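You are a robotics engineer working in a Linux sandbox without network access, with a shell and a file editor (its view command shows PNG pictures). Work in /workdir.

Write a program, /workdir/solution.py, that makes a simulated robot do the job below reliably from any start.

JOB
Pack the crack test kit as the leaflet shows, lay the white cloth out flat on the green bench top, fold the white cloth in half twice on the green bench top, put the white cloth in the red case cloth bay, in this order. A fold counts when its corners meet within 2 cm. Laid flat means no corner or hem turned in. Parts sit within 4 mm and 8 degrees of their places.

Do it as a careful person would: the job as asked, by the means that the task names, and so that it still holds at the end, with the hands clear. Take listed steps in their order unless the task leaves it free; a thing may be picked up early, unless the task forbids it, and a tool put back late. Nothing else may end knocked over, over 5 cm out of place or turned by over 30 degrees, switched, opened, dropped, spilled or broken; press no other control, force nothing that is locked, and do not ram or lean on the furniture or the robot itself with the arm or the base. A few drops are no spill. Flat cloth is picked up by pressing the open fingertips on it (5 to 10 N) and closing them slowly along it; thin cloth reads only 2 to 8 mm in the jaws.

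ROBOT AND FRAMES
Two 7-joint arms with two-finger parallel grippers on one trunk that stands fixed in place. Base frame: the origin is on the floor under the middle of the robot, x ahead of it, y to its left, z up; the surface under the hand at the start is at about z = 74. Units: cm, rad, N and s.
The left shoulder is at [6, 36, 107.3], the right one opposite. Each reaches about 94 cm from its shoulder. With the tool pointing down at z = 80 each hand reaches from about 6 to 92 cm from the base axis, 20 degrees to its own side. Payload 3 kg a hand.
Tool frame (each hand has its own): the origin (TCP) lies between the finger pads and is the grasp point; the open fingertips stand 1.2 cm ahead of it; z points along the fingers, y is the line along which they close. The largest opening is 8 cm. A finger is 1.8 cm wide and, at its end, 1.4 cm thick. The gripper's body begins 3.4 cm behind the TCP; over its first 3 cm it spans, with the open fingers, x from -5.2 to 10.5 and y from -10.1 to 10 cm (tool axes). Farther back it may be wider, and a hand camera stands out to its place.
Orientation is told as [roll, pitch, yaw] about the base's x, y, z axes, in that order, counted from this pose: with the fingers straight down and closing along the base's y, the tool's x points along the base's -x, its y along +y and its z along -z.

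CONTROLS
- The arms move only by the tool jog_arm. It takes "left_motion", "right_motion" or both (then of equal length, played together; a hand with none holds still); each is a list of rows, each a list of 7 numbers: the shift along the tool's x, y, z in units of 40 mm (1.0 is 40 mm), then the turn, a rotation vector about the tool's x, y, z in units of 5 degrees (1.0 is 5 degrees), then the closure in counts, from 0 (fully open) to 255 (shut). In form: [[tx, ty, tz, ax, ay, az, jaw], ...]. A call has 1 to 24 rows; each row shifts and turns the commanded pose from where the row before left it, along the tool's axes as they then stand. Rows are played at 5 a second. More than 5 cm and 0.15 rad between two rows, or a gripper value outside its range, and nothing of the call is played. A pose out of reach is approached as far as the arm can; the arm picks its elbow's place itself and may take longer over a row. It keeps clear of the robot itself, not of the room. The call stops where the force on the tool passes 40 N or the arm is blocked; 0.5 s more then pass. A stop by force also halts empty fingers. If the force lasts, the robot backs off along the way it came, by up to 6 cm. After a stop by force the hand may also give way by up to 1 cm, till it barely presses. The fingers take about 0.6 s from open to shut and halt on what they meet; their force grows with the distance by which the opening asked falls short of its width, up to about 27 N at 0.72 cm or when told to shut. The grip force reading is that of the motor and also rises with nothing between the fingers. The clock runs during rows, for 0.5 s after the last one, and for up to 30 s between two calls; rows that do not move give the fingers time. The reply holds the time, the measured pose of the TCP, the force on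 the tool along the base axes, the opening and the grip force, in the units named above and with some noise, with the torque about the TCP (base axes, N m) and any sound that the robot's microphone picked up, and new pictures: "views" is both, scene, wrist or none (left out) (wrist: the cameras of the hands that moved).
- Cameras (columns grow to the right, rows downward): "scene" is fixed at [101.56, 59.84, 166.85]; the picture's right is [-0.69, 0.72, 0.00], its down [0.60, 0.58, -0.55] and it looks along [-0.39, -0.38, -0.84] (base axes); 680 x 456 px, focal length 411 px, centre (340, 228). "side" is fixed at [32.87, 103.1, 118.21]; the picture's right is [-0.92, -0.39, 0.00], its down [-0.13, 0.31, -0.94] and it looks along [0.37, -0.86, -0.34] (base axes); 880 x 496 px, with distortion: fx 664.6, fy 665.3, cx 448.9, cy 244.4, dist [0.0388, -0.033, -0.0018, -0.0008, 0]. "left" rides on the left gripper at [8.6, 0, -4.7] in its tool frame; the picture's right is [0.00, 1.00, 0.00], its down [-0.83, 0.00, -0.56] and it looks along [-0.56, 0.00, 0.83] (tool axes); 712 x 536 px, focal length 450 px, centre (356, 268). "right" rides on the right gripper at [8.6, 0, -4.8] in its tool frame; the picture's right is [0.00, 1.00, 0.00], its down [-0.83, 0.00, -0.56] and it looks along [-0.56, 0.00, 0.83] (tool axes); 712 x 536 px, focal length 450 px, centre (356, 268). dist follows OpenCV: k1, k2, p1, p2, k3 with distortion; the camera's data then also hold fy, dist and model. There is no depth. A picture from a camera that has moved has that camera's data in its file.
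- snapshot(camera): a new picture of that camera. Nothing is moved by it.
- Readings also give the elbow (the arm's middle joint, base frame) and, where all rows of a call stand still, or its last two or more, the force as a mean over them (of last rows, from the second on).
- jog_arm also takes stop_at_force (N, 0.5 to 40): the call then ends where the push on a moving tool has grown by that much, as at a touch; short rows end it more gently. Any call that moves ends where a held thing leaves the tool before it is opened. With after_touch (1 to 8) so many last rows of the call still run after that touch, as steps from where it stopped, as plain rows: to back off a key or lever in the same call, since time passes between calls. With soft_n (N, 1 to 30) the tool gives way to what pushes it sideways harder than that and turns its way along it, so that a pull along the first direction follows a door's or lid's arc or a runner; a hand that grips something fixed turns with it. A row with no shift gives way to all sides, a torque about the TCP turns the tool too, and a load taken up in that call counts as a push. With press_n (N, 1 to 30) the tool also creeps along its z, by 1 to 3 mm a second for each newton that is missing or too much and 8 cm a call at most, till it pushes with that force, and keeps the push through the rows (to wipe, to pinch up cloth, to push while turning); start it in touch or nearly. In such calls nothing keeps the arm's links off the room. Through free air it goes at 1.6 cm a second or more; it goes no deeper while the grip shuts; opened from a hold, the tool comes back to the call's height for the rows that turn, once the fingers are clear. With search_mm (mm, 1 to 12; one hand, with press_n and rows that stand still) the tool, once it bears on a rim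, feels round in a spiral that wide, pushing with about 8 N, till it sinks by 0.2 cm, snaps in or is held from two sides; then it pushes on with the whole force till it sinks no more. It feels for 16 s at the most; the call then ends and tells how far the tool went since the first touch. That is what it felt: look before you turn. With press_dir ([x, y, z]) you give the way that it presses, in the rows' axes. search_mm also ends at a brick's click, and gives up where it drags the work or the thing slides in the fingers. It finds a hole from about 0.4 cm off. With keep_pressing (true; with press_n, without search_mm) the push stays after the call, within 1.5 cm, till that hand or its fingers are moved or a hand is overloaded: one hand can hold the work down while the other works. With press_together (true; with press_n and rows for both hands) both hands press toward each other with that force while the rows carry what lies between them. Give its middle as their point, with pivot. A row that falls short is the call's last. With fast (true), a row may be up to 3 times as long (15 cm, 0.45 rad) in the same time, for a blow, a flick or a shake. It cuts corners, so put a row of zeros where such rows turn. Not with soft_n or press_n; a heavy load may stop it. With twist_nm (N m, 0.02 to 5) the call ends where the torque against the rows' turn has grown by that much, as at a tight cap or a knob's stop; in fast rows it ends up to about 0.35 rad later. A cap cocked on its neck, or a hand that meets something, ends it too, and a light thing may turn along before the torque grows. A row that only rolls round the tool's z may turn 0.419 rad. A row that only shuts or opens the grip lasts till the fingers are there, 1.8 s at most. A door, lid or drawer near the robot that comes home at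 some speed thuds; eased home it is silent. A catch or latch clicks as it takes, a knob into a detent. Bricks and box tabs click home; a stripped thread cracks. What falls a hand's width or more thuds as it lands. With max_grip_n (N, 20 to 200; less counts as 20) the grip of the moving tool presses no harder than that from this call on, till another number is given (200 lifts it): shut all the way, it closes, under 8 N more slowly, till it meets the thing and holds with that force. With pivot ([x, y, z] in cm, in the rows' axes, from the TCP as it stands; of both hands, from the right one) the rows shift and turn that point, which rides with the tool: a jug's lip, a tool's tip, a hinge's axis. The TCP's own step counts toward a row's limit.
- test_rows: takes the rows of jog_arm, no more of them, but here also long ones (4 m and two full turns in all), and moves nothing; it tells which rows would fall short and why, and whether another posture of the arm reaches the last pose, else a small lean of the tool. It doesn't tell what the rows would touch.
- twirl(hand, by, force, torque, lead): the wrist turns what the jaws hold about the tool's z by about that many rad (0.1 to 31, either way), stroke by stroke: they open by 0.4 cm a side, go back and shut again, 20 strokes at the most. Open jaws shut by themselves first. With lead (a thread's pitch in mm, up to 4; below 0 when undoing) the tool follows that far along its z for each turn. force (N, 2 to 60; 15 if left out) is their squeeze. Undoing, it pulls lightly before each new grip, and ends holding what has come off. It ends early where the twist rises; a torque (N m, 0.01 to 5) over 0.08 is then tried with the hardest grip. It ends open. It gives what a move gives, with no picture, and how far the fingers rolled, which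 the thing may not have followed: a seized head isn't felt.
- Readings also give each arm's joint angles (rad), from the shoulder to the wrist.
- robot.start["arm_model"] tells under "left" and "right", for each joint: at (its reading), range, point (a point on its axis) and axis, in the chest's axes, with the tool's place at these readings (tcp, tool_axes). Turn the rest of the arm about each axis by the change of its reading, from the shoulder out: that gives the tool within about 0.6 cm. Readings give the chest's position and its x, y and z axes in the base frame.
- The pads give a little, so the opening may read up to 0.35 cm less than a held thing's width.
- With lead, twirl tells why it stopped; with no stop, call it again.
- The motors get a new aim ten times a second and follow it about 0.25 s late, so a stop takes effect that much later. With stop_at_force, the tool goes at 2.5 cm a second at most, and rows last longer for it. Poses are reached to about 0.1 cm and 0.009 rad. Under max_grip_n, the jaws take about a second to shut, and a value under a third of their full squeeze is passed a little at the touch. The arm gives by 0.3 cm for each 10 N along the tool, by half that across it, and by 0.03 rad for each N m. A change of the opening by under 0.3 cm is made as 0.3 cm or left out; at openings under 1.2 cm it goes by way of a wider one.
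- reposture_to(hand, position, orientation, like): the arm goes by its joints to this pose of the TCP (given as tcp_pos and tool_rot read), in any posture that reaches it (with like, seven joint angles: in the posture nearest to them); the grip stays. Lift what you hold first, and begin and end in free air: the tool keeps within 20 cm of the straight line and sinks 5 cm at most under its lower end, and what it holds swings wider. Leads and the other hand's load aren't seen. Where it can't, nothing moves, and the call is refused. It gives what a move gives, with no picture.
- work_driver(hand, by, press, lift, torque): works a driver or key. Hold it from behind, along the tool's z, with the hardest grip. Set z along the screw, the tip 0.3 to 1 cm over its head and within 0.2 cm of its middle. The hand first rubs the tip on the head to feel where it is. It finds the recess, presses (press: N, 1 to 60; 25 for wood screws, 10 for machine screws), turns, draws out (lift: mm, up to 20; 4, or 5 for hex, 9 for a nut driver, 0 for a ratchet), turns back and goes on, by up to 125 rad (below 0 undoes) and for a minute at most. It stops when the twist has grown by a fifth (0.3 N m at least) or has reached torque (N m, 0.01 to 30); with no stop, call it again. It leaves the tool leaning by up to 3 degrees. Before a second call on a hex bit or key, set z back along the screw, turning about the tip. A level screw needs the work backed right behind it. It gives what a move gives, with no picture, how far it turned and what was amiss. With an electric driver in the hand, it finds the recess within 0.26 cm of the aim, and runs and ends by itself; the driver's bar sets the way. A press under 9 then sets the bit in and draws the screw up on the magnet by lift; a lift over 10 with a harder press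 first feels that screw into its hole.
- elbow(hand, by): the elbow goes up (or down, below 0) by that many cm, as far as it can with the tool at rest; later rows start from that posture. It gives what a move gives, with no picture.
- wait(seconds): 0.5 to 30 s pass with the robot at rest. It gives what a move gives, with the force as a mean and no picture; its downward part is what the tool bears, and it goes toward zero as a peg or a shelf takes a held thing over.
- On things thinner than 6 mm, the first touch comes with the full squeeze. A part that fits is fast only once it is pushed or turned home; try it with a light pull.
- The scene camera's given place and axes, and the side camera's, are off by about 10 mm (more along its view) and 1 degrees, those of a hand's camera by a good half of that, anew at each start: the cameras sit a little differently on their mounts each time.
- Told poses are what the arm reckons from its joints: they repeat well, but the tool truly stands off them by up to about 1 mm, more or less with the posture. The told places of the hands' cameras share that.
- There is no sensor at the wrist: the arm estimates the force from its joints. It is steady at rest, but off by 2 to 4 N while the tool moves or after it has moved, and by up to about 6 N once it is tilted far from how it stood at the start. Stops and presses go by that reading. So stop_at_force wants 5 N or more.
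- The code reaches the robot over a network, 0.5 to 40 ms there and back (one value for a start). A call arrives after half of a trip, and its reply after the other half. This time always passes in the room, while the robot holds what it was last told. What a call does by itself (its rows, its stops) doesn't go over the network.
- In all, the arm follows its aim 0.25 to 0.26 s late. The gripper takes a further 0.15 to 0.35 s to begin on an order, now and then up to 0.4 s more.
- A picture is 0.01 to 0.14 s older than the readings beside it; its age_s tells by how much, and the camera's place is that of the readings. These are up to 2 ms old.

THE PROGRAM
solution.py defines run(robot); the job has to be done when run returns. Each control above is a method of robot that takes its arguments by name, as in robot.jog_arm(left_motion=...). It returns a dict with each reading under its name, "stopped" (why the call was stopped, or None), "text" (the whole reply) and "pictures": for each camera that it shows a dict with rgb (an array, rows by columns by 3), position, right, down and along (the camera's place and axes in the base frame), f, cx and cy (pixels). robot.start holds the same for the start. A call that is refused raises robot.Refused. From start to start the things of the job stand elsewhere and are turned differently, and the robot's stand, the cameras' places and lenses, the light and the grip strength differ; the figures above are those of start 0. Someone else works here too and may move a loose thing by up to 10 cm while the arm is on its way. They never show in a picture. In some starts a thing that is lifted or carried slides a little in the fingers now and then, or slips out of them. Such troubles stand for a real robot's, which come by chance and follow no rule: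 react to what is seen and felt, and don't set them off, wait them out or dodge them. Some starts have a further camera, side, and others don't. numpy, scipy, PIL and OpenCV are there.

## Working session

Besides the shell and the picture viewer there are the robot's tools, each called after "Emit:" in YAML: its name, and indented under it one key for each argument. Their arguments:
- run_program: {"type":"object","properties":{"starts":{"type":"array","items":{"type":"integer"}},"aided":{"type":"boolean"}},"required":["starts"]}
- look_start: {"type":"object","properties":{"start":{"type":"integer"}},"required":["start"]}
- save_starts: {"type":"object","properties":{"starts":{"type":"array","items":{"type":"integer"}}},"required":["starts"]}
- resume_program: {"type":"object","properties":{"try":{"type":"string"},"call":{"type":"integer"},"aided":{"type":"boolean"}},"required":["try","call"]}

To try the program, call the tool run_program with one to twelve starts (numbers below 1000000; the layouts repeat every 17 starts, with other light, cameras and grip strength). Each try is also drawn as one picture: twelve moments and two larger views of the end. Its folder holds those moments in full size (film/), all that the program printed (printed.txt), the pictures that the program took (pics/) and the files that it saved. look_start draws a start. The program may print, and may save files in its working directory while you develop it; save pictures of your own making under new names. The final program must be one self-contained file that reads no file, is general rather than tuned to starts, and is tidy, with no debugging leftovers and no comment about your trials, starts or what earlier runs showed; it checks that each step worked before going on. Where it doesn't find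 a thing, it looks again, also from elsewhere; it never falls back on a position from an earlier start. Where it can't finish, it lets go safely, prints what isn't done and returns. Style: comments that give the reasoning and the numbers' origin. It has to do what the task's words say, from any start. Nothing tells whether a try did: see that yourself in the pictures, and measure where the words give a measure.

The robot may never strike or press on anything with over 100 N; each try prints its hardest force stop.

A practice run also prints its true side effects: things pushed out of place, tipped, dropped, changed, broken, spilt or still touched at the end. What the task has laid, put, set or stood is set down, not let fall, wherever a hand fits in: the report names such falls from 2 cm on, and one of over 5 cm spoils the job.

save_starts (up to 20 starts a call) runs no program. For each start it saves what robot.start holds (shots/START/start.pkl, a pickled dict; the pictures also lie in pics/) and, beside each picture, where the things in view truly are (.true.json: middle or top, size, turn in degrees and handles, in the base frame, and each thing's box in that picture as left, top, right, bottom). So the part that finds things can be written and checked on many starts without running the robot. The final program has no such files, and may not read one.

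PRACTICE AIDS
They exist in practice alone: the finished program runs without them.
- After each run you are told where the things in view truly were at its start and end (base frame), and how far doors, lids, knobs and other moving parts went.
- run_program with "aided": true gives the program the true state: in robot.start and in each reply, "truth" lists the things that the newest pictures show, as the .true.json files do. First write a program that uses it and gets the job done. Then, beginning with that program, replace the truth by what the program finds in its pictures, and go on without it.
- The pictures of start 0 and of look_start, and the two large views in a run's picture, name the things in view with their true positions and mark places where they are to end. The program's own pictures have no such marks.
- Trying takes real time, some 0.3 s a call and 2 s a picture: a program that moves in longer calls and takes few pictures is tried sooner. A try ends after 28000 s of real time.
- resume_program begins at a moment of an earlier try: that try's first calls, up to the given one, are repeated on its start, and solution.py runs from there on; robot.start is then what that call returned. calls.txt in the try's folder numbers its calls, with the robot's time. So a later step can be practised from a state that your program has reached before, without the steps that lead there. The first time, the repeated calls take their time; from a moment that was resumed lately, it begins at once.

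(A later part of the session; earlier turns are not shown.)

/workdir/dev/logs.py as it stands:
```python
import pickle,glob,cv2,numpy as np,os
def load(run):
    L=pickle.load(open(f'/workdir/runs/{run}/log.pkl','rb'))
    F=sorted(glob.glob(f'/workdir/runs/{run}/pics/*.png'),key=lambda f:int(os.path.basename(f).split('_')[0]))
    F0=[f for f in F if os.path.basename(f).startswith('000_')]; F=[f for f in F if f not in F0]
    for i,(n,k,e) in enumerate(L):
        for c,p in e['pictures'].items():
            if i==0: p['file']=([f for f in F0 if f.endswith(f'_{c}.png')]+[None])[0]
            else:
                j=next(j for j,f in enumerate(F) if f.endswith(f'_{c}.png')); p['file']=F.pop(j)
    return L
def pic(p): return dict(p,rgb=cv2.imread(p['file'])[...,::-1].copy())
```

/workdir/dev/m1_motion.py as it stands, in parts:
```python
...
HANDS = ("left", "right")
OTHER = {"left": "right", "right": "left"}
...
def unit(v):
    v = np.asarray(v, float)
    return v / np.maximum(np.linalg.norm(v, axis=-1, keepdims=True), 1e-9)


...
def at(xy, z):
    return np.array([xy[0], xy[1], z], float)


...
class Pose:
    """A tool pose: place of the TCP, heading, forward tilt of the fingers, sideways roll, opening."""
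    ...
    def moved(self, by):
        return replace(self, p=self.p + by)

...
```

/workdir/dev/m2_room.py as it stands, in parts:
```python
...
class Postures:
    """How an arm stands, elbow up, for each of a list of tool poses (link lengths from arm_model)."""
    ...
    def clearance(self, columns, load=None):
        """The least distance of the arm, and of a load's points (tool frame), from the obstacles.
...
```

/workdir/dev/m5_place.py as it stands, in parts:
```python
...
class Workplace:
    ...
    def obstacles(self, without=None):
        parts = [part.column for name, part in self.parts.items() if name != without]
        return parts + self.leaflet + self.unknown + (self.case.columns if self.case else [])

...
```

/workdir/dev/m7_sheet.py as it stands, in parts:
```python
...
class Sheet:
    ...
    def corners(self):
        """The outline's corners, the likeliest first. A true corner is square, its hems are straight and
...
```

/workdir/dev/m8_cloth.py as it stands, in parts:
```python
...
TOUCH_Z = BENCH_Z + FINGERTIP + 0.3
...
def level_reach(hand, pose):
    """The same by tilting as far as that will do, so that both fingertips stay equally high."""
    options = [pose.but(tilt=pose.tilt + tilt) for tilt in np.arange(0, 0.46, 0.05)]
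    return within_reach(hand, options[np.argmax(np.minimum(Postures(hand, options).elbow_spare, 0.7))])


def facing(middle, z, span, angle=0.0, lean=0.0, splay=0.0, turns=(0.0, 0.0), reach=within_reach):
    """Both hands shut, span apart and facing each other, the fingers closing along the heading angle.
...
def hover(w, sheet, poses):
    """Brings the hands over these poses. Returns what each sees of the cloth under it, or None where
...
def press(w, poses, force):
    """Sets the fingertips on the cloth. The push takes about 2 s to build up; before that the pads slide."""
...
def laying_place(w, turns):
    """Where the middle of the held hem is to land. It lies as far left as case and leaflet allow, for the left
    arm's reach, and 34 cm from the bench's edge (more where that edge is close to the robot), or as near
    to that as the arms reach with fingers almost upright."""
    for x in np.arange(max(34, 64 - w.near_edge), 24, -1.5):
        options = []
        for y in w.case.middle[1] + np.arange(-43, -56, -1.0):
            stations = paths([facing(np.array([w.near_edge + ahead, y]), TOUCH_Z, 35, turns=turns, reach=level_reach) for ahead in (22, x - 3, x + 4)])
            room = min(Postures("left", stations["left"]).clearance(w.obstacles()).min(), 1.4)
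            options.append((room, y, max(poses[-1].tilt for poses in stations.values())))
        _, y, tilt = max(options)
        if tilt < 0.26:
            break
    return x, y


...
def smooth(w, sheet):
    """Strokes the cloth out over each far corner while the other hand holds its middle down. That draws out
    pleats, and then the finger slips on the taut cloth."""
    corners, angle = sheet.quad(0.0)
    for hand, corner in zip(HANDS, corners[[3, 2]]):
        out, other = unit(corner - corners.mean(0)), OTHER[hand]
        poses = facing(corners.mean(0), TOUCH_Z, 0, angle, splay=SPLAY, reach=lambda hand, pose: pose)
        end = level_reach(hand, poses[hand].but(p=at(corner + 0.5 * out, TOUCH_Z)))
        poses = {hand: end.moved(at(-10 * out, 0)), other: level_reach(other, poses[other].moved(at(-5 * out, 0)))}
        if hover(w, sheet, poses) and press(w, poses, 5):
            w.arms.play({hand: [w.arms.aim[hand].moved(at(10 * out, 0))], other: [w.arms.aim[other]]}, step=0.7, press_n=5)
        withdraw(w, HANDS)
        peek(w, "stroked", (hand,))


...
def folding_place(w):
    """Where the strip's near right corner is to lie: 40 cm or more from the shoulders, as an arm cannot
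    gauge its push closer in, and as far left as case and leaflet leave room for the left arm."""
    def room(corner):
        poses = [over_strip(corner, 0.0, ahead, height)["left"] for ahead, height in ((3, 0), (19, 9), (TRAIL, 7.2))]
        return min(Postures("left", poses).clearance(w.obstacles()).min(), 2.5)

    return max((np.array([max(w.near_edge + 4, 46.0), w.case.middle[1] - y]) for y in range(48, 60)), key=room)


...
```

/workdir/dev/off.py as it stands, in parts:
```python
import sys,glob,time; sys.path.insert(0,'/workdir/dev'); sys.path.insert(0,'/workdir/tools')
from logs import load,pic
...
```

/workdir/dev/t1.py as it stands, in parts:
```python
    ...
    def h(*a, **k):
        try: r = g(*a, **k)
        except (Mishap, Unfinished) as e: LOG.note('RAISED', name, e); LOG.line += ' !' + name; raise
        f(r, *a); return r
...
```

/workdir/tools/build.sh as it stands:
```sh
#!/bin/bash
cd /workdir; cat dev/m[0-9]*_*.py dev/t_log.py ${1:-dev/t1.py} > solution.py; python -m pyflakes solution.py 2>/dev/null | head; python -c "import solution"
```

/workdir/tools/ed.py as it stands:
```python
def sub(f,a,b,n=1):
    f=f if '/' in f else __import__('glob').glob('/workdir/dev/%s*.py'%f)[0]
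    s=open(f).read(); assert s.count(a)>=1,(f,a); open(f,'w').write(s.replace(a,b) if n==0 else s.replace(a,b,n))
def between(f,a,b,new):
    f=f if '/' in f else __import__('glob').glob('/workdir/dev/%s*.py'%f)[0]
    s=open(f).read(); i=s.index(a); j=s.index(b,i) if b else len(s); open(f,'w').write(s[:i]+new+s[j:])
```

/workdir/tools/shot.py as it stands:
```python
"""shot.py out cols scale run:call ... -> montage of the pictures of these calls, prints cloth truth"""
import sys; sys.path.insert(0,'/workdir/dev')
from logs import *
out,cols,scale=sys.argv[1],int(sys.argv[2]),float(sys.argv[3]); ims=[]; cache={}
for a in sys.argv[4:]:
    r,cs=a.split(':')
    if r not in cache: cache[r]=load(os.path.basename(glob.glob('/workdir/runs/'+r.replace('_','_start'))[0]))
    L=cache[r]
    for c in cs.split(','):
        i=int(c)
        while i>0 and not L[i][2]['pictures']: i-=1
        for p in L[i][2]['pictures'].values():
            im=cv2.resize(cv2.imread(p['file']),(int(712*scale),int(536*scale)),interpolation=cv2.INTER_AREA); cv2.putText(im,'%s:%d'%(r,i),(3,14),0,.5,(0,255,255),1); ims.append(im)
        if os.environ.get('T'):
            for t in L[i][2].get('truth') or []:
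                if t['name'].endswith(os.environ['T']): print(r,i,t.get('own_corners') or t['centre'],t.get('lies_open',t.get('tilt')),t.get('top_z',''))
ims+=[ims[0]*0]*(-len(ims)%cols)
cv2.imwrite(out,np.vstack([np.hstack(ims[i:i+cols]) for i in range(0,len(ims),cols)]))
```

```bash
cd /workdir && cat > /tmp/e4.py <<'E'
import sys; sys.path.insert(0,'/workdir/tools')
from ed import *
between('m8','''    for hand, corner in zip(HANDS, corners[[3, 2]]):''','''        if hover(w, sheet, poses) and press(w, poses, 5):''','''    for hand, side, corner in zip(HANDS, (1, -1), corners[[3, 2]]):
        out, other = unit(corner - corners.mean(0)), OTHER[hand]
        ends = [level_reach(hand, Pose(at(corner + 0.5 * out, TOUCH_Z), angle - side * turn, gap=0.0)) for turn in np.arange(0.8, -0.9, -0.4)]
        postures = Postures(hand, ends)
        end = ends[np.argmax(np.minimum(postures.clearance(w.obstacles()), 2.0) + np.minimum(postures.spare, 0.0))]
        poses = {hand: end.moved(at(-10 * out, 0)),
                 other: Pose(at(corners.mean(0) - 4 * out, TOUCH_Z), angle + side * math.pi / 2, gap=0.0)}
''')
sub('m8','''facing(np.array([w.near_edge + ahead, y]), TOUCH_Z, 35, turns=turns, reach=level_reach) for ahead in (22, x - 3, x + 4)])''',
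'''facing(np.array([w.near_edge + ahead, y]), TOUCH_Z, span, turns=turns, reach=level_reach)
                              for ahead, span in ((22, 35), (x - 3, 35), (x + 4, 38))])''')
sub('m8','max(w.near_edge + 4, 46.0)','max(w.near_edge + 4, 49.0)')
sub('m8','to lie: 40 cm or more from','to lie: 43 cm or more from')
E
python /tmp/e4.py; bash tools/build.sh; python /tmp/f.py "(2,3,8,11,14,15)" 2>&1 | cut -c1-150 | uniq
python - <<'E'
import pickle,glob,numpy as np
for d in sorted(glob.glob('/workdir/runs/05[45]_start*')):
    L=pickle.load(open(d+'/log.pkl','rb'))
    for i,(n,k,e) in enumerate(L):
        if k.get('press_n',0)>=10 and len(k.get('right_motion',[]))==13 and e['right_tcp_pos'][0]<56 or (e.get('stopped') and '40 N' in e['stopped']):
            print(d[-11:],i,k.get('press_n'),' '.join('%s(%.0f %.0f) j5 %.2f j6 %.2f F%.0f'%(h[0],*e[h+'_tcp_pos'][:2],*e[h+'_joint angles'][4:6],e[h+'_wrist_force'][2]) for h in ('left','right')),'STOP' if e.get('stopped') else '')
E
```

```text
2 case [55.5 30. ] line 34.0 -48.0 place [ 14.8 -49. ]
   !! right ['fold_to_square'] spare -0.3 clear 3.3
   !! right ['fold_to_square', 'unpinch'] spare -0.3 clear 4.6
  rows 937.0
3 case [50.5 20. ] line 34.8 -43.0 place [ 19.8 -55. ]
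   !! right ['lay_flat', 'spread'] spare -0.3 clear 2.7
   !! right ['see_cloth', 'look_at'] spare -1.6 clear 17.4
  rows 953.0
8 case [65.5 35. ] line 31.0 -53.0 place [  4.8 -48. ]
slide (array([-4.,  2.]), 0.0)
   !! left ['spread', 'unpinch'] spare -0.0 clear 2.4
   !! left ['fold_to_square'] spare -0.0 clear 3.3
   !! right ['fold_to_square'] spare -0.3 clear 3.3
   !! left ['fold_to_square', 'unpinch'] spare -0.1 clear 3.9
   !! right ['fold_to_square', 'unpinch'] spare -0.3 clear 4.6
   !! left ['fold_to_square', 'unpinch'] spare -0.1 clear 3.9
   !! right ['fold_to_square', 'unpinch'] spare -0.3 clear 4.6
  rows 928.0
11 case [60.5 20. ] line 34.0 -43.0 place [  9.8 -55. ]
slide (array([-4., -2.]), 0.0)
   !! left ['spread', 'unpinch'] spare 0.3 clear -0.1
  rows 953.0
14 case [45.5 35. ] line 39.8 -43.0 place [ 24.8 -48. ]
   !! left ['fold_to_square'] spare -0.0 clear 3.3
   !! right ['fold_to_square'] spare -0.3 clear 3.3
   !! left ['fold_to_square', 'unpinch'] spare -0.1 clear 3.9
   !! right ['fold_to_square', 'unpinch'] spare -0.3 clear 4.6
   !! left ['fold_to_square', 'unpinch'] spare -0.1 clear 3.9
   !! right ['fold_to_square', 'unpinch'] spare -0.3 clear 4.6
   !! right ['see_cloth', 'look_at'] spare -2.2 clear 17.4
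   !! left ['put_in_bay'] spare -1.1 clear 1.6
  rows 938.0
15 case [55.5 40. ] line 34.0 -54.0 place [ 14.8 -55. ]
   !! right ['fold_to_square'] spare -0.3 clear 3.3
   !! right ['fold_to_square', 'unpinch'] spare -0.3 clear 4.6
  rows 926.0
054_start54 212 12 l(50 -6) j5 -0.69 j6 0.62 F12 r(52 -40) j5 0.63 j6 0.27 F11 
054_start56 172 12 l(56 3) j5 -0.76 j6 0.61 F12 r(55 -31) j5 0.19 j6 0.27 F12 
054_start61 179 12 l(51 -1) j5 -0.56 j6 0.50 F12 r(52 -34) j5 0.20 j6 0.21 F11 
054_start62 274 6 l(76 -13) j5 -0.81 j6 0.30 F-1 r(76 -46) j5 0.05 j6 0.71 F2 STOP
054_start67 287 None l(73 -3) j5 -1.28 j6 1.25 F-0 r(68 -18) j5 -0.26 j6 0.59 F-0 STOP
055_start68 277 12 l(73 -4) j5 -0.52 j6 1.03 F12 r(53 -26) j5 0.26 j6 0.25 F12 
055_start78 164 12 l(65 -15) j5 -0.62 j6 1.04 F12 r(52 -30) j5 -0.10 j6 0.22 F13 
055_start78 219 12 l(66 -12) j5 -0.66 j6 1.04 F12 r(52 -39) j5 0.80 j6 0.31 F11 
055_start78 234 12 l(67 -13) j5 -0.62 j6 1.09 F13 r(51 -42) j5 0.83 j6 0.31 F11 
055_start79 262 20 l(47 -23) j5 -0.89 j6 0.61 F20 r(53 -36) j5 0.21 j6 0.37 F21 
055_start79 292 20 l(47 -23) j5 -0.92 j6 0.62 F20 r(52 -36) j5 0.29 j6 0.39 F21 
055_start79 309 20 l(47 -23) j5 0.93 j6 0.63 F19 r(52 -37) j5 0.30 j6 0.38 F20 
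055_start81 233 12 l(61 -18) j5 -0.74 j6 1.06 F0 r(40 -37) j5 0.61 j6 -0.00 F1 STOP
055_start81 262 12 l(61 -13) j5 -0.75 j6 0.94 F1 r(43 -39) j5 0.56 j6 0.07 F3 STOP
055_start81 273 12 l(61 -15) j5 -0.77 j6 0.97 F11 r(45 -38) j5 0.48 j6 0.08 F22 
055_start81 299 12 l(51 -6) j5 -0.79 j6 0.65 F11 r(51 -39) j5 0.33 j6 0.20 F23 
055_start81 329 20 l(37 -32) j5 1.02 j6 0.72 F18 r(42 -45) j5 0.59 j6 0.28 F21 
055_start81 330 20 l(37 -32) j5 1.01 j6 0.72 F-0 r(42 -45) j5 0.60 j6 0.28 F9 STOP
055_start82 170 12 l(45 9) j5 -0.45 j6 0.26 F18 r(46 -24) j5 -0.76 j6 0.21 F8 
```

Emit:
run_program:
  starts: [85,86,87,88,90,93,95,96,98,99,100,101]
  aided: true

```text
start 85: the program ran to its end; ended at 612 s after 335 calls; force stops 0; side effects: none; picture: runs/056_start85/film.png
truly, at the start (base frame, cm): blue cleaner can middle [62.3, -3.9, 81.5], turned 177.0 degrees; red dye can middle [53.9, 6.2, 81.5], turned 50.0 degrees; white developer can middle [69.1, 4.5, 81.5], turned 162.0 degrees; inspection torch middle [83.4, 5.4, 79.6], turned -112.0 degrees; stand magnifier middle [79.1, 14.3, 76.3], turned 12.0 degrees; brass block brush middle [61.7, 12.3, 76.0], turned 2.0 degrees; white cloth middle [64.5, -20.3, 74.6], its own corners [[53.1, -20.0, 74.2], [47.1, -36.6, 74.1], [78.0, -23.4, 74.1], [82.1, -2.6, 74.1]], 54% lying open; green bench top top [70.5, 5.0, 74.0], turned -90.0 degrees; red case cloth bay top [55.9, 38.8, 74.4], turned -90.0 degrees; red case middle [60.5, 35.0, 76.4], turned -90.0 degrees; test kit leaflet middle [92.4, 44.8, 87.3], turned -90.0 degrees
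truly, at the end (base frame, cm): blue cleaner can middle [72.5, 45.6, 81.9], turned 173.0 degrees; red dye can middle [72.4, 35.9, 81.9], turned 50.0 degrees; white developer can middle [72.6, 26.4, 81.9], turned 162.0 degrees; inspection torch middle [64.8, 23.6, 80.0], turned -112.0 degrees; stand magnifier middle [58.6, 23.6, 76.7], turned -69.0 degrees; brass block brush middle [49.7, 23.6, 76.4], turned -90.0 degrees; white cloth middle [55.7, 39.1, 74.9], its own corners [[64.5, 28.0, 74.5], [63.2, 30.5, 74.5], [58.2, 28.4, 74.5], [62.9, 28.9, 74.5]], 28% lying open; green bench top top [70.5, 5.0, 74.0], turned -90.0 degrees; red case cloth bay top [55.9, 38.8, 74.4], turned -90.0 degrees
Not done: putting it in the bay (the cloth does not lie within the bay).
b0 o0.5 f2.5 packed 241 S flat 0.99 strip 0.6/0.9 square 7.1 !put_in_bay t612

start 86: the program ran to its end; ended at 515 s after 270 calls; force stops 0; side effects: none; picture: runs/056_start86/film.png
truly, at the start (base frame, cm): blue cleaner can middle [44.2, 1.9, 81.5], turned -177.0 degrees; red dye can middle [59.7, -5.0, 81.5], turned -22.0 degrees; white developer can middle [68.3, -8.5, 81.5], turned -19.0 degrees; inspection torch middle [53.0, -16.0, 79.6], turned 59.0 degrees; stand magnifier middle [66.2, 4.3, 76.3], turned -122.0 degrees; brass block brush middle [40.2, -16.1, 76.0], turned -31.0 degrees; white cloth middle [55.8, -35.0, 74.6], its own corners [[45.0, -31.4, 74.2], [34.5, -45.6, 74.1], [67.9, -41.7, 74.1], [77.8, -23.0, 74.1]], 54% lying open; green bench top top [65.5, -5.0, 74.0], turned -90.0 degrees; red case cloth bay top [50.9, 28.8, 74.4], turned -90.0 degrees; red case middle [55.5, 25.0, 76.4], turned -90.0 degrees; test kit leaflet middle [84.6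, 33.9, 87.3], turned -90.0 degrees
truly, at the end (base frame, cm): blue cleaner can middle [67.6, 35.5, 81.9], turned -177.0 degrees; red dye can middle [67.5, 26.0, 81.9], turned -23.0 degrees; white developer can middle [67.6, 16.4, 81.9], turned -19.0 degrees; inspection torch middle [59.7, 13.6, 80.0], turned 83.0 degrees; stand magnifier middle [53.6, 13.6, 76.7], turned 38.0 degrees; brass block brush middle [44.7, 13.6, 76.4], turned 90.0 degrees; white cloth middle [50.4, 29.7, 75.2], its own corners [[62.0, 17.9, 74.5], [61.7, 22.6, 74.5], [52.8, 19.3, 74.5], [51.9, 33.8, 74.9]], 29% lying open; green bench top top [65.5, -5.0, 74.0], turned -90.0 degrees; red case cloth bay top [50.9, 28.8, 74.4], turned -90.0 degrees
b2 o1.3 f2.5 packed 208 S flat 0.99 strip 1.0/1.0 square 14.6 bay 18.8 t515

start 87: the program ran to its end; ended at 488 s after 260 calls; force stops 0; side effects: none; picture: runs/056_start87/film.png
truly, at the start (base frame, cm): blue cleaner can middle [62.7, -0.9, 81.5], turned 39.0 degrees; red dye can middle [53.6, 5.8, 81.5], turned -50.0 degrees; white developer can middle [44.2, 0.7, 81.5], turned -156.0 degrees; inspection torch middle [71.4, 9.2, 79.6], turned 99.0 degrees; stand magnifier middle [55.2, -7.4, 76.3], turned -77.0 degrees; brass block brush middle [42.8, -10.8, 76.0], turned -20.0 degrees; white cloth middle [60.1, -25.0, 74.6], its own corners [[48.9, -22.8, 74.2], [40.4, -38.3, 74.1], [73.2, -30.1, 74.1], [80.2, -10.2, 74.1]], 54% lying open; green bench top top [65.5, 0.0, 74.0], turned -90.0 degrees; red case cloth bay top [50.9, 33.8, 74.4], turned -90.0 degrees; red case middle [55.5, 30.0, 76.4], turned -90.0 degrees; test kit leaflet middle [86.1, 32.7, 87.3], turned -89.0 degrees
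truly, at the end (base frame, cm): blue cleaner can middle [67.5, 40.4, 81.9], turned 40.0 degrees; red dye can middle [67.5, 31.0, 81.9], turned -62.0 degrees; white developer can middle [67.6, 21.5, 81.9], turned -158.0 degrees; inspection torch middle [59.7, 18.6, 80.0], turned 110.0 degrees; stand magnifier middle [53.6, 18.7, 76.7], turned -77.0 degrees; brass block brush middle [44.6, 18.7, 76.4], turned 90.0 degrees; white cloth middle [50.8, 33.5, 75.2], its own corners [[60.0, 22.7, 74.5], [61.0, 26.4, 74.5], [56.7, 23.0, 74.5], [51.0, 38.1, 74.9]], 27% lying open; green bench top top [65.5, 0.0, 74.0], turned -90.0 degrees; red case cloth bay top [50.9, 33.8, 74.4], turned -90.0 degrees
b2 o0.5 f2.5 packed 214 S flat 0.99 strip 1.2/1.0 square 15.7 bay 17.8 t488

start 88: the program ran to its end; ended at 502 s after 269 calls; force stops 0; side effects: none; picture: runs/056_start88/film.png
truly, at the start (base frame, cm): blue cleaner can middle [37.2, -11.1, 81.5], turned 73.0 degrees; red dye can middle [57.2, -3.4, 81.5], turned 30.0 degrees; white developer can middle [56.6, -12.1, 81.5], turned -7.0 degrees; inspection torch middle [71.7, -6.1, 79.6], turned 84.0 degrees; stand magnifier middle [49.1, -3.9, 76.3], turned -22.0 degrees; brass block brush middle [43.0, -17.3, 76.0], turned -88.0 degrees; white cloth middle [51.9, -35.9, 74.6], its own corners [[40.6, -33.9, 74.2], [32.3, -49.5, 74.1], [64.8, -41.0, 74.1], [71.9, -21.0, 74.1]], 54% lying open; green bench top top [60.5, -10.0, 74.0], turned -90.0 degrees; red case cloth bay top [45.9, 23.8, 74.4], turned -90.0 degrees; red case middle [50.5, 20.0, 76.4], turned -90.0 degrees; test kit leaflet middle [79.0, 28.4, 87.3], turned -90.0 degrees
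truly, at the end (base frame, cm): blue cleaner can middle [62.6, 30.4, 81.9], turned 73.0 degrees; red dye can middle [62.6, 21.0, 81.9], turned 30.0 degrees; white developer can middle [62.6, 11.4, 81.9], turned -7.0 degrees; inspection torch middle [54.8, 8.7, 80.0], turned 96.0 degrees; stand magnifier middle [48.6, 8.6, 76.7], turned -11.0 degrees; brass block brush middle [39.6, 8.6, 76.4], turned -90.0 degrees; white cloth middle [47.5, 24.4, 75.2], its own corners [[57.1, 12.6, 74.5], [56.3, 18.7, 74.5], [50.8, 13.9, 74.5], [51.1, 29.3, 74.7]], 28% lying open; green bench top top [60.5, -10.0, 74.0], turned -90.0 degrees; red case cloth bay top [45.9, 23.8, 74.4], turned -90.0 degrees
b1 o0.5 f2.5 packed 202 S flat 1.0 strip 1.2/3.1 square 15.4 bay 17.7 t502

start 90: the program ran to its end; ended at 535 s after 291 calls; force stops 0; side effects: none; picture: runs/056_start90/film.png
truly, at the start (base frame, cm): blue cleaner can middle [61.9, 8.2, 81.5], turned 164.0 degrees; red dye can middle [66.8, -1.0, 81.5], turned 25.0 degrees; white developer can middle [44.6, 1.7, 81.5], turned 43.0 degrees; inspection torch middle [54.7, 10.8, 79.6], turned -81.0 degrees; stand magnifier middle [38.5, 15.0, 76.3], turned -17.0 degrees; brass block brush middle [46.7, 11.2, 76.0], turned 71.0 degrees; white cloth middle [59.8, -27.9, 74.6], its own corners [[48.9, -24.7, 74.2], [38.7, -38.7, 74.1], [72.0, -34.5, 74.1], [81.5, -15.5, 74.1]], 53% lying open; green bench top top [65.5, 5.0, 74.0], turned -90.0 degrees; red case cloth bay top [50.9, 38.8, 74.4], turned -90.0 degrees; red case middle [55.5, 35.0, 76.4], turned -90.0 degrees; test kit leaflet middle [85.0, 34.4, 87.3], turned -89.0 degrees
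truly, at the end (base frame, cm): blue cleaner can middle [67.7, 45.5, 81.9], turned 168.0 degrees; red dye can middle [67.5, 36.0, 81.9], turned 25.0 degrees; white developer can middle [67.6, 26.4, 81.9], turned 39.0 degrees; inspection torch middle [59.8, 23.6, 80.0], turned -81.0 degrees; stand magnifier middle [53.6, 23.8, 76.7], turned -86.0 degrees; brass block brush middle [44.7, 23.6, 76.4], turned 90.0 degrees; white cloth middle [50.6, 39.7, 74.9], its own corners [[60.4, 27.6, 76.0], [56.0, 33.5, 74.5], [55.4, 32.3, 74.6], [58.8, 27.3, 76.8]], 31% lying open; red case cloth bay top [50.9, 38.9, 74.4], turned -90.0 degrees
Not done: putting it in the bay (the cloth does not lie within the bay).
b1 o1.3 f0.5 packed 211 S flat 1.0 strip 1.2/1.2 square 9.1 !put_in_bay t535

start 93: the program ran to its end; ended at 562 s after 316 calls; force stops 0; side effects: none; picture: runs/056_start93/film.png
truly, at the start (base frame, cm): blue cleaner can middle [53.9, 13.1, 81.5], turned 120.0 degrees; red dye can middle [63.8, 7.8, 81.5], turned -47.0 degrees; white developer can middle [62.3, -0.2, 81.5], turned -178.0 degrees; inspection torch middle [72.0, 5.9, 79.6], turned -177.0 degrees; stand magnifier middle [77.5, -2.4, 76.3], turned 78.0 degrees; brass block brush middle [50.5, 0.2, 76.0], turned 30.0 degrees; white cloth middle [65.1, -22.1, 74.6], its own corners [[53.8, -20.7, 74.2], [46.1, -36.3, 74.1], [78.3, -26.7, 74.1], [84.5, -6.4, 74.1]], 53% lying open; green bench top top [75.5, 5.0, 74.0], turned -90.0 degrees; red case cloth bay top [60.9, 38.8, 74.4], turned -90.0 degrees; red case middle [65.5, 35.0, 76.4], turned -90.0 degrees; test kit leaflet middle [96.7, 30.7, 87.3], turned -91.0 degrees
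truly, at the end (base frame, cm): blue cleaner can middle [77.6, 45.4, 81.9], turned 120.0 degrees; red dye can middle [77.5, 35.9, 81.9], turned -48.0 degrees; white developer can middle [77.5, 26.4, 81.9], turned -178.0 degrees; inspection torch middle [69.7, 23.6, 80.0], turned -177.0 degrees; stand magnifier middle [63.5, 23.6, 76.7], turned 89.0 degrees; brass block brush middle [54.6, 23.6, 76.4], turned 90.0 degrees; white cloth middle [59.9, 39.3, 75.1], its own corners [[70.6, 27.8, 74.5], [70.3, 32.1, 74.5], [62.6, 27.6, 74.6], [61.2, 40.9, 74.8]], 30% lying open; green bench top top [75.5, 5.0, 74.0], turned -90.0 degrees; red case cloth bay top [60.9, 38.9, 74.4], turned -90.0 degrees
Not done: putting it in the bay (the cloth does not lie within the bay).
b1 o1.3 f0.5 packed 213 S flat 0.99 strip 0.9/1.2 square 13.8 !put_in_bay t562

start 95: the program ran to its end; ended at 577 s after 304 calls; force stops 0; side effects: none; picture: runs/056_start95/film.png
truly, at the start (base frame, cm): blue cleaner can middle [46.1, -1.8, 81.5], turned 44.0 degrees; red dye can middle [36.8, -11.2, 81.5], turned -18.0 degrees; white developer can middle [59.7, 1.7, 81.5], turned 50.0 degrees; inspection torch middle [45.9, 5.9, 79.6], turned 58.0 degrees; stand magnifier middle [54.5, -10.5, 76.3], turned 14.0 degrees; brass block brush middle [35.8, 2.9, 76.0], turned 47.0 degrees; white cloth middle [57.4, -35.6, 74.6], its own corners [[47.4, -29.9, 74.2], [34.4, -41.8, 74.1], [68.0, -44.5, 74.1], [81.2, -28.0, 74.1]], 54% lying open; green bench top top [60.5, -5.0, 74.0], turned -90.0 degrees; red case cloth bay top [45.9, 28.8, 74.4], turned -90.0 degrees; red case middle [50.5, 25.0, 76.4], turned -90.0 degrees; test kit leaflet middle [80.9,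 36.3, 87.3], turned -90.0 degrees
truly, at the end (base frame, cm): blue cleaner can middle [62.6, 35.4, 81.9], turned 21.0 degrees; red dye can middle [62.5, 25.9, 81.9], turned -18.0 degrees; white developer can middle [62.5, 16.4, 81.9], turned 50.0 degrees; inspection torch middle [54.6, 13.6, 80.0], turned 69.0 degrees; stand magnifier middle [48.5, 13.7, 76.7], turned 14.0 degrees; brass block brush middle [39.6, 13.6, 76.4], turned 90.0 degrees; white cloth middle [46.2, 29.3, 75.1], its own corners [[54.7, 17.7, 76.7], [55.2, 27.4, 74.5], [51.4, 22.9, 74.5], [55.3, 17.4, 77.5]], 31% lying open; green bench top top [60.5, -5.0, 74.0], turned -90.0 degrees; red case cloth bay top [45.9, 28.9, 74.4], turned -90.0 degrees
Not done: putting it in the bay (the cloth does not lie within the bay).
b1 o0.5 f0.5 packed 207 S flat 0.99 strip 0.8/3.1 square 10.0 !put_in_bay t577

start 96: the program ran to its end; ended at 721 s after 391 calls; force stops 1, the hardest at 40 N; side effects: none; picture: runs/056_start96/film.png
truly, at the start (base frame, cm): blue cleaner can middle [53.0, -1.3, 81.5], turned 112.0 degrees; red dye can middle [74.9, -15.7, 81.5], turned 174.0 degrees; white developer can middle [67.5, -6.1, 81.5], turned 19.0 degrees; inspection torch middle [44.6, -13.0, 79.6], turned 113.0 degrees; stand magnifier middle [54.1, -12.1, 76.3], turned 167.0 degrees; brass block brush middle [75.2, -3.6, 76.0], turned 17.0 degrees; white cloth middle [65.3, -37.2, 74.6], its own corners [[54.1, -34.5, 74.2], [44.9, -49.4, 74.2], [77.9, -43.1, 74.1], [86.2, -23.5, 74.1]], 54% lying open; green bench top top [70.5, -10.0, 74.0], turned -90.0 degrees; red case cloth bay top [55.9, 23.8, 74.4], turned -90.0 degrees; red case middle [60.5, 20.0,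 76.4], turned -90.0 degrees; test kit leaflet middle [91.0, 25.3, 87.3], turned -92.0 degrees
truly, at the end (base frame, cm): blue cleaner can middle [72.6, 30.8, 81.9], turned 117.0 degrees; red dye can middle [72.6, 21.4, 81.9], turned -140.0 degrees; white developer can middle [72.8, 11.7, 81.9], turned 19.0 degrees; inspection torch middle [64.9, 8.8, 80.0], turned 148.0 degrees; stand magnifier middle [58.7, 8.7, 76.7], turned 168.0 degrees; brass block brush middle [49.9, 8.6, 76.4], turned -90.0 degrees; white cloth middle [56.2, 24.3, 75.0], its own corners [[65.7, 12.9, 74.6], [66.2, 18.0, 74.5], [60.7, 13.8, 74.5], [53.5, 26.0, 74.7]], 28% lying open; green bench top top [70.5, -10.0, 74.0], turned -90.0 degrees; red case cloth bay top [56.0, 24.0, 74.4], turned -90.0 degrees
b1 o0.5 f0.5 packed 303 Sm flat 0.98 strip 1.0/0.5 square 16.1 bay 17.9 t720

start 98: the program ran to its end; ended at 538 s after 296 calls; force stops 0; side effects: none; picture: runs/056_start98/film.png
truly, at the start (base frame, cm): blue cleaner can middle [36.2, -4.9, 81.5], turned -161.0 degrees; red dye can middle [50.0, -5.0, 81.5], turned 68.0 degrees; white developer can middle [77.5, -0.8, 81.5], turned -74.0 degrees; inspection torch middle [65.8, -2.4, 79.6], turned -8.0 degrees; stand magnifier middle [69.4, -14.0, 76.3], turned -15.0 degrees; brass block brush middle [49.4, -16.4, 76.0], turned 116.0 degrees; white cloth middle [50.4, -37.6, 74.6], its own corners [[39.1, -35.7, 74.2], [31.2, -51.5, 74.1], [63.5, -42.4, 74.1], [70.1, -22.2, 74.1]], 54% lying open; green bench top top [60.5, -10.0, 74.0], turned -90.0 degrees; red case cloth bay top [45.9, 23.8, 74.4], turned -90.0 degrees; red case middle [50.5, 20.0, 76.4], turned -90.0 degrees; test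 kit leaflet middle [79.3, 27.2, 87.3], turned -89.0 degrees
truly, at the end (base frame, cm): blue cleaner can middle [62.5, 30.4, 81.9], turned -161.0 degrees; red dye can middle [62.6, 21.0, 81.9], turned 68.0 degrees; white developer can middle [62.6, 11.5, 81.9], turned -86.0 degrees; inspection torch middle [54.8, 8.7, 80.0], turned 3.0 degrees; stand magnifier middle [48.5, 8.6, 76.7], turned -15.0 degrees; brass block brush middle [39.7, 8.6, 76.4], turned 90.0 degrees; white cloth middle [44.4, 25.2, 75.4], its own corners [[55.1, 15.4, 74.5], [49.7, 13.2, 74.5], [42.0, 11.9, 77.1], [42.8, 30.5, 75.1]], 27% lying open; green bench top top [60.5, -10.0, 74.0], turned -90.0 degrees; red case cloth bay top [45.9, 23.9, 74.4], turned -90.0 degrees
Not done: putting it in the bay (the cloth does not lie within the bay).
b1 o1.3 f0.5 packed 214 S flat 1.0 strip 0.5/0.9 square 18.7 !put_in_bay t538

start 99: the program ran to its end; ended at 516 s after 270 calls; force stops 0; side effects: none; picture: runs/056_start99/film.png
truly, at the start (base frame, cm): blue cleaner can middle [47.8, 9.8, 81.5], turned -33.0 degrees; red dye can middle [28.6, -4.8, 81.5], turned 111.0 degrees; white developer can middle [57.6, 8.9, 81.5], turned 161.0 degrees; inspection torch middle [46.4, -5.0, 79.6], turned -57.0 degrees; stand magnifier middle [31.2, 6.5, 76.3], turned 35.0 degrees; brass block brush middle [38.3, 2.7, 76.0], turned -9.0 degrees; white cloth middle [51.3, -22.9, 74.6], its own corners [[40.0, -21.6, 74.2], [32.4, -37.3, 74.1], [64.5, -27.2, 74.1], [70.5, -6.8, 74.1]], 54% lying open; green bench top top [55.5, 5.0, 74.0], turned -90.0 degrees; red case cloth bay top [40.9, 38.8, 74.4], turned -90.0 degrees; red case middle [45.5, 35.0, 76.4],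 turned -90.0 degrees; test kit leaflet middle [74.3, 44.5, 87.3], turned -91.0 degrees
truly, at the end (base frame, cm): blue cleaner can middle [57.6, 45.4, 81.9], turned -33.0 degrees; red dye can middle [57.6, 35.9, 81.9], turned 111.0 degrees; white developer can middle [57.6, 26.5, 81.9], turned 160.0 degrees; inspection torch middle [49.7, 23.6, 80.0], turned -34.0 degrees; stand magnifier middle [43.4, 23.6, 76.7], turned 35.0 degrees; brass block brush middle [34.6, 23.7, 76.4], turned 90.0 degrees; white cloth middle [40.8, 39.9, 75.0], its own corners [[50.3, 28.0, 74.6], [50.0, 36.4, 74.5], [49.8, 34.9, 74.5], [49.6, 28.0, 74.5]], 28% lying open; green bench top top [55.5, 5.0, 74.0], turned -90.0 degrees; red case cloth bay top [40.9, 38.9, 74.4], turned -90.0 degrees; red case middle [45.5, 35.0, 76.4], turned -90.0 degrees
b0 o0.5 f0.5 packed 213 S flat 0.98 strip 0.6/0.9 square 6.1 bay 8.4 t515

start 100: the program ran to its end; ended at 580 s after 324 calls; force stops 0; side effects: none; picture: runs/056_start100/film.png
truly, at the start (base frame, cm): blue cleaner can middle [51.5, 18.0, 81.5], turned -11.0 degrees; red dye can middle [56.6, 4.2, 81.5], turned 56.0 degrees; white developer can middle [76.7, 16.5, 81.5], turned 130.0 degrees; inspection torch middle [65.5, 19.1, 79.6], turned 94.0 degrees; stand magnifier middle [48.1, 8.2, 76.3], turned 114.0 degrees; brass block brush middle [70.7, 7.7, 76.0], turned -67.0 degrees; white cloth middle [60.2, -17.9, 74.6], its own corners [[48.9, -16.2, 74.2], [41.0, -32.0, 74.1], [73.3, -22.6, 74.1], [79.7, -2.3, 74.1]], 53% lying open; green bench top top [65.5, 10.0, 74.0], turned -90.0 degrees; red case cloth bay top [50.9, 43.8, 74.4], turned -90.0 degrees; red case middle [55.5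, 40.0, 76.4], turned -90.0 degrees
truly, at the end (base frame, cm): blue cleaner can middle [67.6, 50.5, 81.9], turned -8.0 degrees; red dye can middle [67.5, 41.0, 81.9], turned 60.0 degrees; white developer can middle [67.6, 31.5, 81.9], turned 117.0 degrees; inspection torch middle [59.6, 28.7, 80.0], turned 94.0 degrees; stand magnifier middle [53.5, 28.6, 76.7], turned -177.0 degrees; brass block brush middle [44.7, 28.7, 76.4], turned -90.0 degrees; white cloth middle [50.0, 45.0, 75.2], its own corners [[60.0, 32.6, 75.9], [59.4, 37.0, 74.5], [56.0, 36.0, 74.5], [50.7, 50.2, 76.3]], 28% lying open; green bench top top [65.5, 10.0, 74.0], turned -90.0 degrees; red case cloth bay top [50.9, 43.9, 74.4], turned -90.0 degrees; red case middle [55.5, 40.0, 76.4], turned -90.0 degrees
Not done: putting it in the bay (the cloth does not lie within the bay).
b0 o0.5 f0.5 packed 232 S flat 1.0 strip 0.8/1.0 square 16.5 !put_in_bay t579

start 101: the program ran to its end; ended at 555 s after 301 calls; force stops 0; side effects: none; picture: runs/056_start101/film.png
truly, at the start (base frame, cm): blue cleaner can middle [46.8, -1.9, 81.5], turned 161.0 degrees; red dye can middle [62.2, 6.4, 81.5], turned 62.0 degrees; white developer can middle [79.2, -1.1, 81.5], turned -156.0 degrees; inspection torch middle [54.9, -10.1, 79.6], turned 177.0 degrees; stand magnifier middle [70.6, -8.3, 76.3], turned -158.0 degrees; brass block brush middle [73.1, 8.8, 76.0], turned -126.0 degrees; white cloth middle [63.9, -31.1, 74.6], its own corners [[52.7, -28.3, 74.2], [43.5, -43.4, 74.1], [76.5, -37.0, 74.1], [84.8, -17.4, 74.1]], 54% lying open; green bench top top [70.5, 0.0, 74.0], turned -90.0 degrees; red case cloth bay top [55.9, 33.8, 74.4], turned -90.0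 degrees; red case middle [60.5, 30.0, 76.4], turned -90.0 degrees; test kit leaflet middle [91.0, 38.6, 87.3], turned -89.0 degrees
truly, at the end (base frame, cm): blue cleaner can middle [72.6, 40.6, 81.9], turned -165.0 degrees; red dye can middle [72.5, 31.0, 81.9], turned 62.0 degrees; white developer can middle [72.4, 21.5, 81.9], turned -156.0 degrees; inspection torch middle [64.8, 18.7, 80.0], turned -160.0 degrees; stand magnifier middle [58.6, 18.6, 76.7], turned -128.0 degrees; brass block brush middle [49.8, 18.7, 76.4], turned -90.0 degrees; white cloth middle [55.8, 34.0, 74.9], its own corners [[66.1, 23.4, 74.7], [64.0, 29.5, 74.5], [63.9, 27.4, 74.5], [63.8, 22.6, 77.2]], 31% lying open; green bench top top [70.5, 0.0, 74.0], turned -90.0 degrees; red case cloth bay top [55.9, 33.9, 74.4], turned -90.0 degrees
Not done: putting it in the bay (the cloth does not lie within the bay).
b2 o1.3 f0.5 packed 242 S flat 0.99 strip 0.5/1.0 square 7.5 !put_in_bay t554
```

```bash
cd /workdir; for s in 85 87 99; do echo == $s; grep -A22 "CLOTH before" runs/056_start$s/notes.txt | grep -v Sheet.edge | cut -c1-165 | head -16; done; grep widths runs/056_start*/notes.txt | cut -c6-
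```

```text
== 85
[233 427s] CLOTH before 37.9 [[48.0, -10.6, 74.3], [85.1, -13.4, 74.3], [85.8, -12.9, 74.1], [48.2, -11.2, 74.3]] 0.51 75.60
[238 438s] pinch  -> ()
[240 438s] CLOTH pinched 32.8 [[50.7, -10.0, 74.3], [82.8, -13.3, 74.3], [83.4, -12.9, 74.1], [50.8, -10.4, 74.1]] 0.45 77.90
[240 438s] widths 0.26 0.96
[243 447s] pinch_end  -> False
[250 462s] CLOTH before 36.4 [[47.8, -10.1, 74.3], [83.5, -13.6, 74.3], [84.1, -13.1, 74.1], [47.8, -10.3, 74.1]] 0.50 75.60
[255 477s] pinch  -> ()
[257 477s] CLOTH pinched 31.9 [[51.8, -10.9, 75.7], [81.5, -13.2, 74.3], [82.5, -12.5, 74.1], [50.7, -10.6, 74.1]] 0.44 78.50
[257 477s] widths 0.33 0.38
[257 477s] pinch_end  -> True
[259 482s] CLOTH hanging 6.7 [[34.4, -13.4, 98.4], [37.8, -13.0, 70.2], [38.3, -7.9, 67.1], [34.3, -13.0, 95.4]] 0.09 100.90
[262 488s] CLOTH laid 26.5 [[73.9, -13.5, 81.5], [52.1, -14.5, 74.1], [47.7, -9.7, 74.1], [73.8, -13.1, 78.6]] 0.37 84.10
[265 492s] near end [ 51.85 -14.49] 0.00 {'left': np.float64(-0.5499999999999838), 'right': np.float64(2.850000000000004)}
[265 492s] CLOTH near end 9.6 [[56.6, -13.3, 80.7], [52.0, -14.5, 74.1], [47.7, -9.7, 74.1], [55.8, -13.0, 77.9]] 0.26 83.00
[268 494s] CLOTH landing 7.0 [[51.9, -14.9, 77.8], [51.1, -14.5, 74.1], [47.1, -9.8, 74.1], [51.2, -14.2, 74.7]] 0.24 80.00
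[271 496s] CLOTH landed 8.1 [[53.0, -15.0, 75.5], [51.1, -14.1, 74.1], [47.0, -9.6, 74.1], [51.2, -13.9, 74.4]] 0.24 77.90
== 87
[204 382s] CLOTH before 38.1 [[47.9, -15.7, 74.1], [85.0, -18.5, 74.4], [85.9, -18.2, 74.1], [48.4, -16.8, 74.1]] 0.52 75.60
[209 394s] pinch  -> ()
[211 394s] CLOTH pinched 34.4 [[49.6, -15.3, 75.0], [82.9, -18.2, 74.3], [83.8, -17.9, 74.1], [49.5, -15.8, 74.9]] 0.46 77.70
[211 394s] widths 0.80 1.04
[211 394s] pinch_end  -> True
[213 399s] CLOTH hanging 8.7 [[28.6, -16.5, 96.1], [31.6, -14.0, 67.9], [31.9, -9.7, 65.2], [27.4, -7.9, 87.4]] 0.09 100.10
[216 406s] CLOTH laid 28.6 [[73.3, -16.2, 79.0], [48.6, -14.1, 74.1], [45.6, -9.1, 74.7], [66.2, -7.3, 75.5]] 0.39 83.40
[219 410s] near end [ 49.   -14.53] 0.00 {'left': np.float64(-2.5999999999999766), 'right': -0.0}
[219 410s] CLOTH near end 17.9 [[55.6, -15.8, 78.4], [48.6, -14.1, 74.1], [45.6, -9.1, 74.7], [63.5, -8.6, 75.0]] 0.29 82.40
[222 413s] CLOTH landing 15.3 [[48.4, -12.5, 75.4], [48.4, -13.9, 74.1], [45.1, -8.9, 74.7], [59.9, -4.9, 74.5]] 0.24 79.30
[225 414s] CLOTH landed 15.3 [[48.7, -12.8, 74.2], [48.4, -13.6, 74.1], [45.2, -8.6, 74.7], [60.0, -4.7, 74.5]] 0.24 77.30
[230 422s] CLOTH released 15.7 [[48.8, -12.3, 74.1], [49.2, -13.2, 74.1], [45.8, -8.5, 74.7], [60.7, -3.6, 74.5]] 0.24 77.00
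[233 430s] CLOTH square 15.7 [[48.8, -12.3, 74.1], [49.2, -13.2, 74.1], [45.8, -8.5, 74.7], [60.7, -3.6, 74.5]] 0.24 77.00
[233 430s] Sheet.misfit  -> (1.01 1.01 3.75)
[240 444s] slide (right P[55.6, -3.4, 75.8] y0.05 t0.00 r0.00 g8.0 [-11.71, -4.44] 1.52) -> None
[243 451s] CLOTH turned 15.8 [[52.6, -15.0, 74.1], [53.5, -14.7, 74.1], [48.5, -17.8, 74.7], [44.2, -2.6, 74.5]] 0.24 77.30
== 99
[197 350s] CLOTH before 37.8 [[48.2, -11.0, 74.2], [85.2, -13.0, 74.3], [86.0, -12.6, 74.1], [48.4, -11.6, 74.1]] 0.51 75.60
[202 362s] pinch  -> ()
[204 362s] CLOTH pinched 32.7 [[51.0, -10.4, 74.3], [82.8, -13.0, 74.3], [83.6, -12.7, 74.1], [51.0, -11.1, 74.1]] 0.45 77.80
[204 362s] widths 0.28 0.85
[207 396s] pinch_end  -> False
[214 411s] CLOTH before 36.5 [[47.8, -10.8, 74.2], [83.4, -13.2, 74.3], [84.2, -12.8, 74.1], [48.2, -11.1, 74.1]] 0.49 75.70
[219 426s] pinch  -> ()
[221 426s] CLOTH pinched 32.0 [[50.6, -11.0, 74.2], [81.4, -12.9, 74.3], [82.6, -12.3, 74.1], [50.7, -11.1, 74.1]] 0.45 78.40
[221 426s] widths 0.40 0.38
[221 426s] pinch_end  -> True
[224 432s] CLOTH hanging 2.2 [[19.1, -13.9, 96.4], [21.2, -14.5, 69.7], [19.7, -13.0, 67.7], [19.3, -13.9, 95.8]] 0.06 101.30
[227 440s] CLOTH laid 26.2 [[73.8, -13.1, 78.7], [50.4, -13.6, 74.1], [48.0, -11.4, 74.1], [74.2, -12.9, 78.1]] 0.38 84.20
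[230 444s] near end [ 47.85 -11.64] 0.00 {'left': np.float64(-0.5499999999999838), 'right': np.float64(-1.1499999999999817)}
[230 444s] CLOTH near end 8.5 [[55.9, -13.2, 78.1], [50.4, -13.6, 74.1], [48.0, -11.4, 74.1], [56.4, -12.9, 77.3]] 0.26 82.80
[233 447s] CLOTH landing 3.7 [[47.2, -11.8, 75.2], [50.4, -13.6, 74.1], [48.0, -11.4, 74.1], [48.1, -11.6, 74.2]] 0.22 79.80
[236 448s] CLOTH landed 3.3 [[47.9, -12.0, 74.3], [50.2, -13.5, 74.1], [47.7, -11.3, 74.1], [47.8, -11.5, 74.2]] 0.22 78.50
056_start100/notes.txt:[230 415s] widths 0.29 1.14
056_start100/notes.txt:[247 454s] widths 0.36 1.12
056_start101/notes.txt:[222 416s] widths 0.95 0.41
056_start85/notes.txt:[240 438s] widths 0.26 0.96
056_start85/notes.txt:[257 477s] widths 0.33 0.38
056_start86/notes.txt:[205 383s] widths 0.30 1.21
056_start86/notes.txt:[222 418s] widths 0.36 1.17
056_start87/notes.txt:[211 394s] widths 0.80 1.04
056_start88/notes.txt:[212 388s] widths 0.38 1.20
056_start90/notes.txt:[212 404s] widths 0.32 0.39
056_start93/notes.txt:[239 436s] widths 0.35 0.99
056_start95/notes.txt:[209 387s] widths 0.31 0.42
056_start95/notes.txt:[226 444s] widths 0.42 0.36
056_start96/notes.txt:[319 596s] widths 0.78 1.00
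056_start98/notes.txt:[215 394s] widths 1.04 1.25
056_start99/notes.txt:[204 362s] widths 0.28 0.85
056_start99/notes.txt:[221 426s] widths 0.40 0.38
```

```bash
cd /workdir && for s in 85 86 87 88 90 93 95 96 98 99 100 101; do echo == $s $(grep widths runs/056_start$s/notes.txt | tail -1); grep -E "CLOTH (pinched|hanging)" runs/056_start$s/notes.txt | tail -2| cut -c1-165; done; python tools/shot.py view/a.png 4 0.5 056_87:210,211,213 056_98:214,215,217 056_99:203,204,220,221,224 056_90:211
```

```text
== 85 [257 477s] widths 0.33 0.38
[257 477s] CLOTH pinched 31.9 [[51.8, -10.9, 75.7], [81.5, -13.2, 74.3], [82.5, -12.5, 74.1], [50.7, -10.6, 74.1]] 0.44 78.50
[259 482s] CLOTH hanging 6.7 [[34.4, -13.4, 98.4], [37.8, -13.0, 70.2], [38.3, -7.9, 67.1], [34.3, -13.0, 95.4]] 0.09 100.90
== 86 [222 418s] widths 0.36 1.17
[222 418s] CLOTH pinched 33.0 [[51.0, -21.1, 74.5], [82.6, -21.9, 74.4], [83.8, -21.3, 74.1], [50.8, -20.8, 74.1]] 0.46 77.90
[224 424s] CLOTH hanging 10.2 [[29.3, -23.7, 96.3], [30.7, -21.2, 67.8], [31.0, -14.5, 64.9], [28.4, -13.5, 85.8]] 0.08 100.20
== 87 [211 394s] widths 0.80 1.04
[211 394s] CLOTH pinched 34.4 [[49.6, -15.3, 75.0], [82.9, -18.2, 74.3], [83.8, -17.9, 74.1], [49.5, -15.8, 74.9]] 0.46 77.70
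[213 399s] CLOTH hanging 8.7 [[28.6, -16.5, 96.1], [31.6, -14.0, 67.9], [31.9, -9.7, 65.2], [27.4, -7.9, 87.4]] 0.09 100.10
== 88 [212 388s] widths 0.38 1.20
[212 388s] CLOTH pinched 34.6 [[50.8, -32.5, 74.6], [84.0, -31.6, 74.4], [83.3, -34.7, 74.1], [49.4, -33.0, 74.1]] 0.49 77.70
[215 394s] CLOTH hanging 10.8 [[24.5, -32.7, 97.1], [28.2, -27.4, 67.1], [27.7, -22.4, 64.0], [21.8, -25.8, 87.1]] 0.11 100.60
== 90 [212 404s] widths 0.32 0.39
[212 404s] CLOTH pinched 30.6 [[51.1, -15.7, 74.1], [81.1, -20.1, 74.3], [81.4, -19.7, 74.1], [51.5, -16.2, 74.1]] 0.44 78.20
[214 410s] CLOTH hanging 2.8 [[29.2, -16.5, 95.8], [31.8, -16.1, 69.7], [29.8, -16.7, 69.2], [29.1, -17.0, 95.7]] 0.06 101.10
== 93 [239 436s] widths 0.35 0.99
[239 436s] CLOTH pinched 33.4 [[50.8, -10.8, 74.2], [83.2, -13.4, 74.3], [84.1, -12.7, 74.1], [50.9, -11.3, 74.1]] 0.46 78.20
[241 441s] CLOTH hanging 15.2 [[39.1, -12.1, 96.1], [42.6, -9.3, 68.6], [40.3, -3.5, 64.6], [38.0, 3.1, 86.0]] 0.10 100.40
== 95 [226 444s] widths 0.42 0.36
[226 444s] CLOTH pinched 30.5 [[51.1, -20.8, 74.4], [80.1, -18.5, 74.3], [80.0, -21.5, 74.2], [49.7, -20.5, 74.1]] 0.42 78.40
[229 451s] CLOTH hanging 8.5 [[24.0, -23.1, 98.0], [27.6, -15.9, 71.2], [24.9, -15.2, 68.8], [23.4, -23.3, 96.1]] 0.09 101.00
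== 96 [319 596s] widths 0.78 1.00
[319 596s] CLOTH pinched 33.3 [[50.6, -32.3, 74.4], [83.0, -35.7, 74.3], [83.7, -35.1, 74.1], [50.5, -33.1, 74.1]] 0.45 77.90
[321 602s] CLOTH hanging 11.5 [[35.5, -33.0, 95.7], [37.1, -30.7, 68.4], [37.1, -25.7, 65.1], [32.3, -22.0, 87.0]] 0.09 100.00
== 98 [215 394s] widths 1.04 1.25
[215 394s] CLOTH pinched 33.6 [[50.3, -33.3, 74.9], [83.0, -35.4, 74.3], [83.9, -35.1, 74.1], [50.7, -33.4, 74.1]] 0.46 77.70
[218 400s] CLOTH hanging 14.5 [[23.9, -32.9, 96.3], [25.1, -30.8, 68.6], [28.9, -25.2, 68.6], [23.2, -18.4, 84.9]] 0.12 100.90
== 99 [221 426s] widths 0.40 0.38
[221 426s] CLOTH pinched 32.0 [[50.6, -11.0, 74.2], [81.4, -12.9, 74.3], [82.6, -12.3, 74.1], [50.7, -11.1, 74.1]] 0.45 78.40
[224 432s] CLOTH hanging 2.2 [[19.1, -13.9, 96.4], [21.2, -14.5, 69.7], [19.7, -13.0, 67.7], [19.3, -13.9, 95.8]] 0.06 101.30
== 100 [247 454s] widths 0.36 1.12
[247 454s] CLOTH pinched 32.7 [[50.6, -6.0, 74.7], [82.3, -7.9, 74.3], [83.2, -7.1, 74.1], [50.5, -6.0, 74.3]] 0.46 78.10
[249 459s] CLOTH hanging 11.8 [[29.1, -8.4, 96.6], [30.9, -5.1, 68.0], [24.9, 2.6, 65.4], [28.5, 2.0, 85.6]] 0.11 100.30
== 101 [222 416s] widths 0.95 0.41
[222 416s] CLOTH pinched 32.7 [[50.9, -15.8, 74.2], [81.7, -19.2, 74.4], [83.3, -18.4, 74.1], [50.7, -15.5, 74.1]] 0.45 78.10
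[224 421s] CLOTH hanging 4.5 [[33.5, -17.2, 96.0], [37.3, -14.7, 68.9], [37.7, -15.7, 67.4], [34.1, -16.5, 94.8]] 0.09 100.40
```

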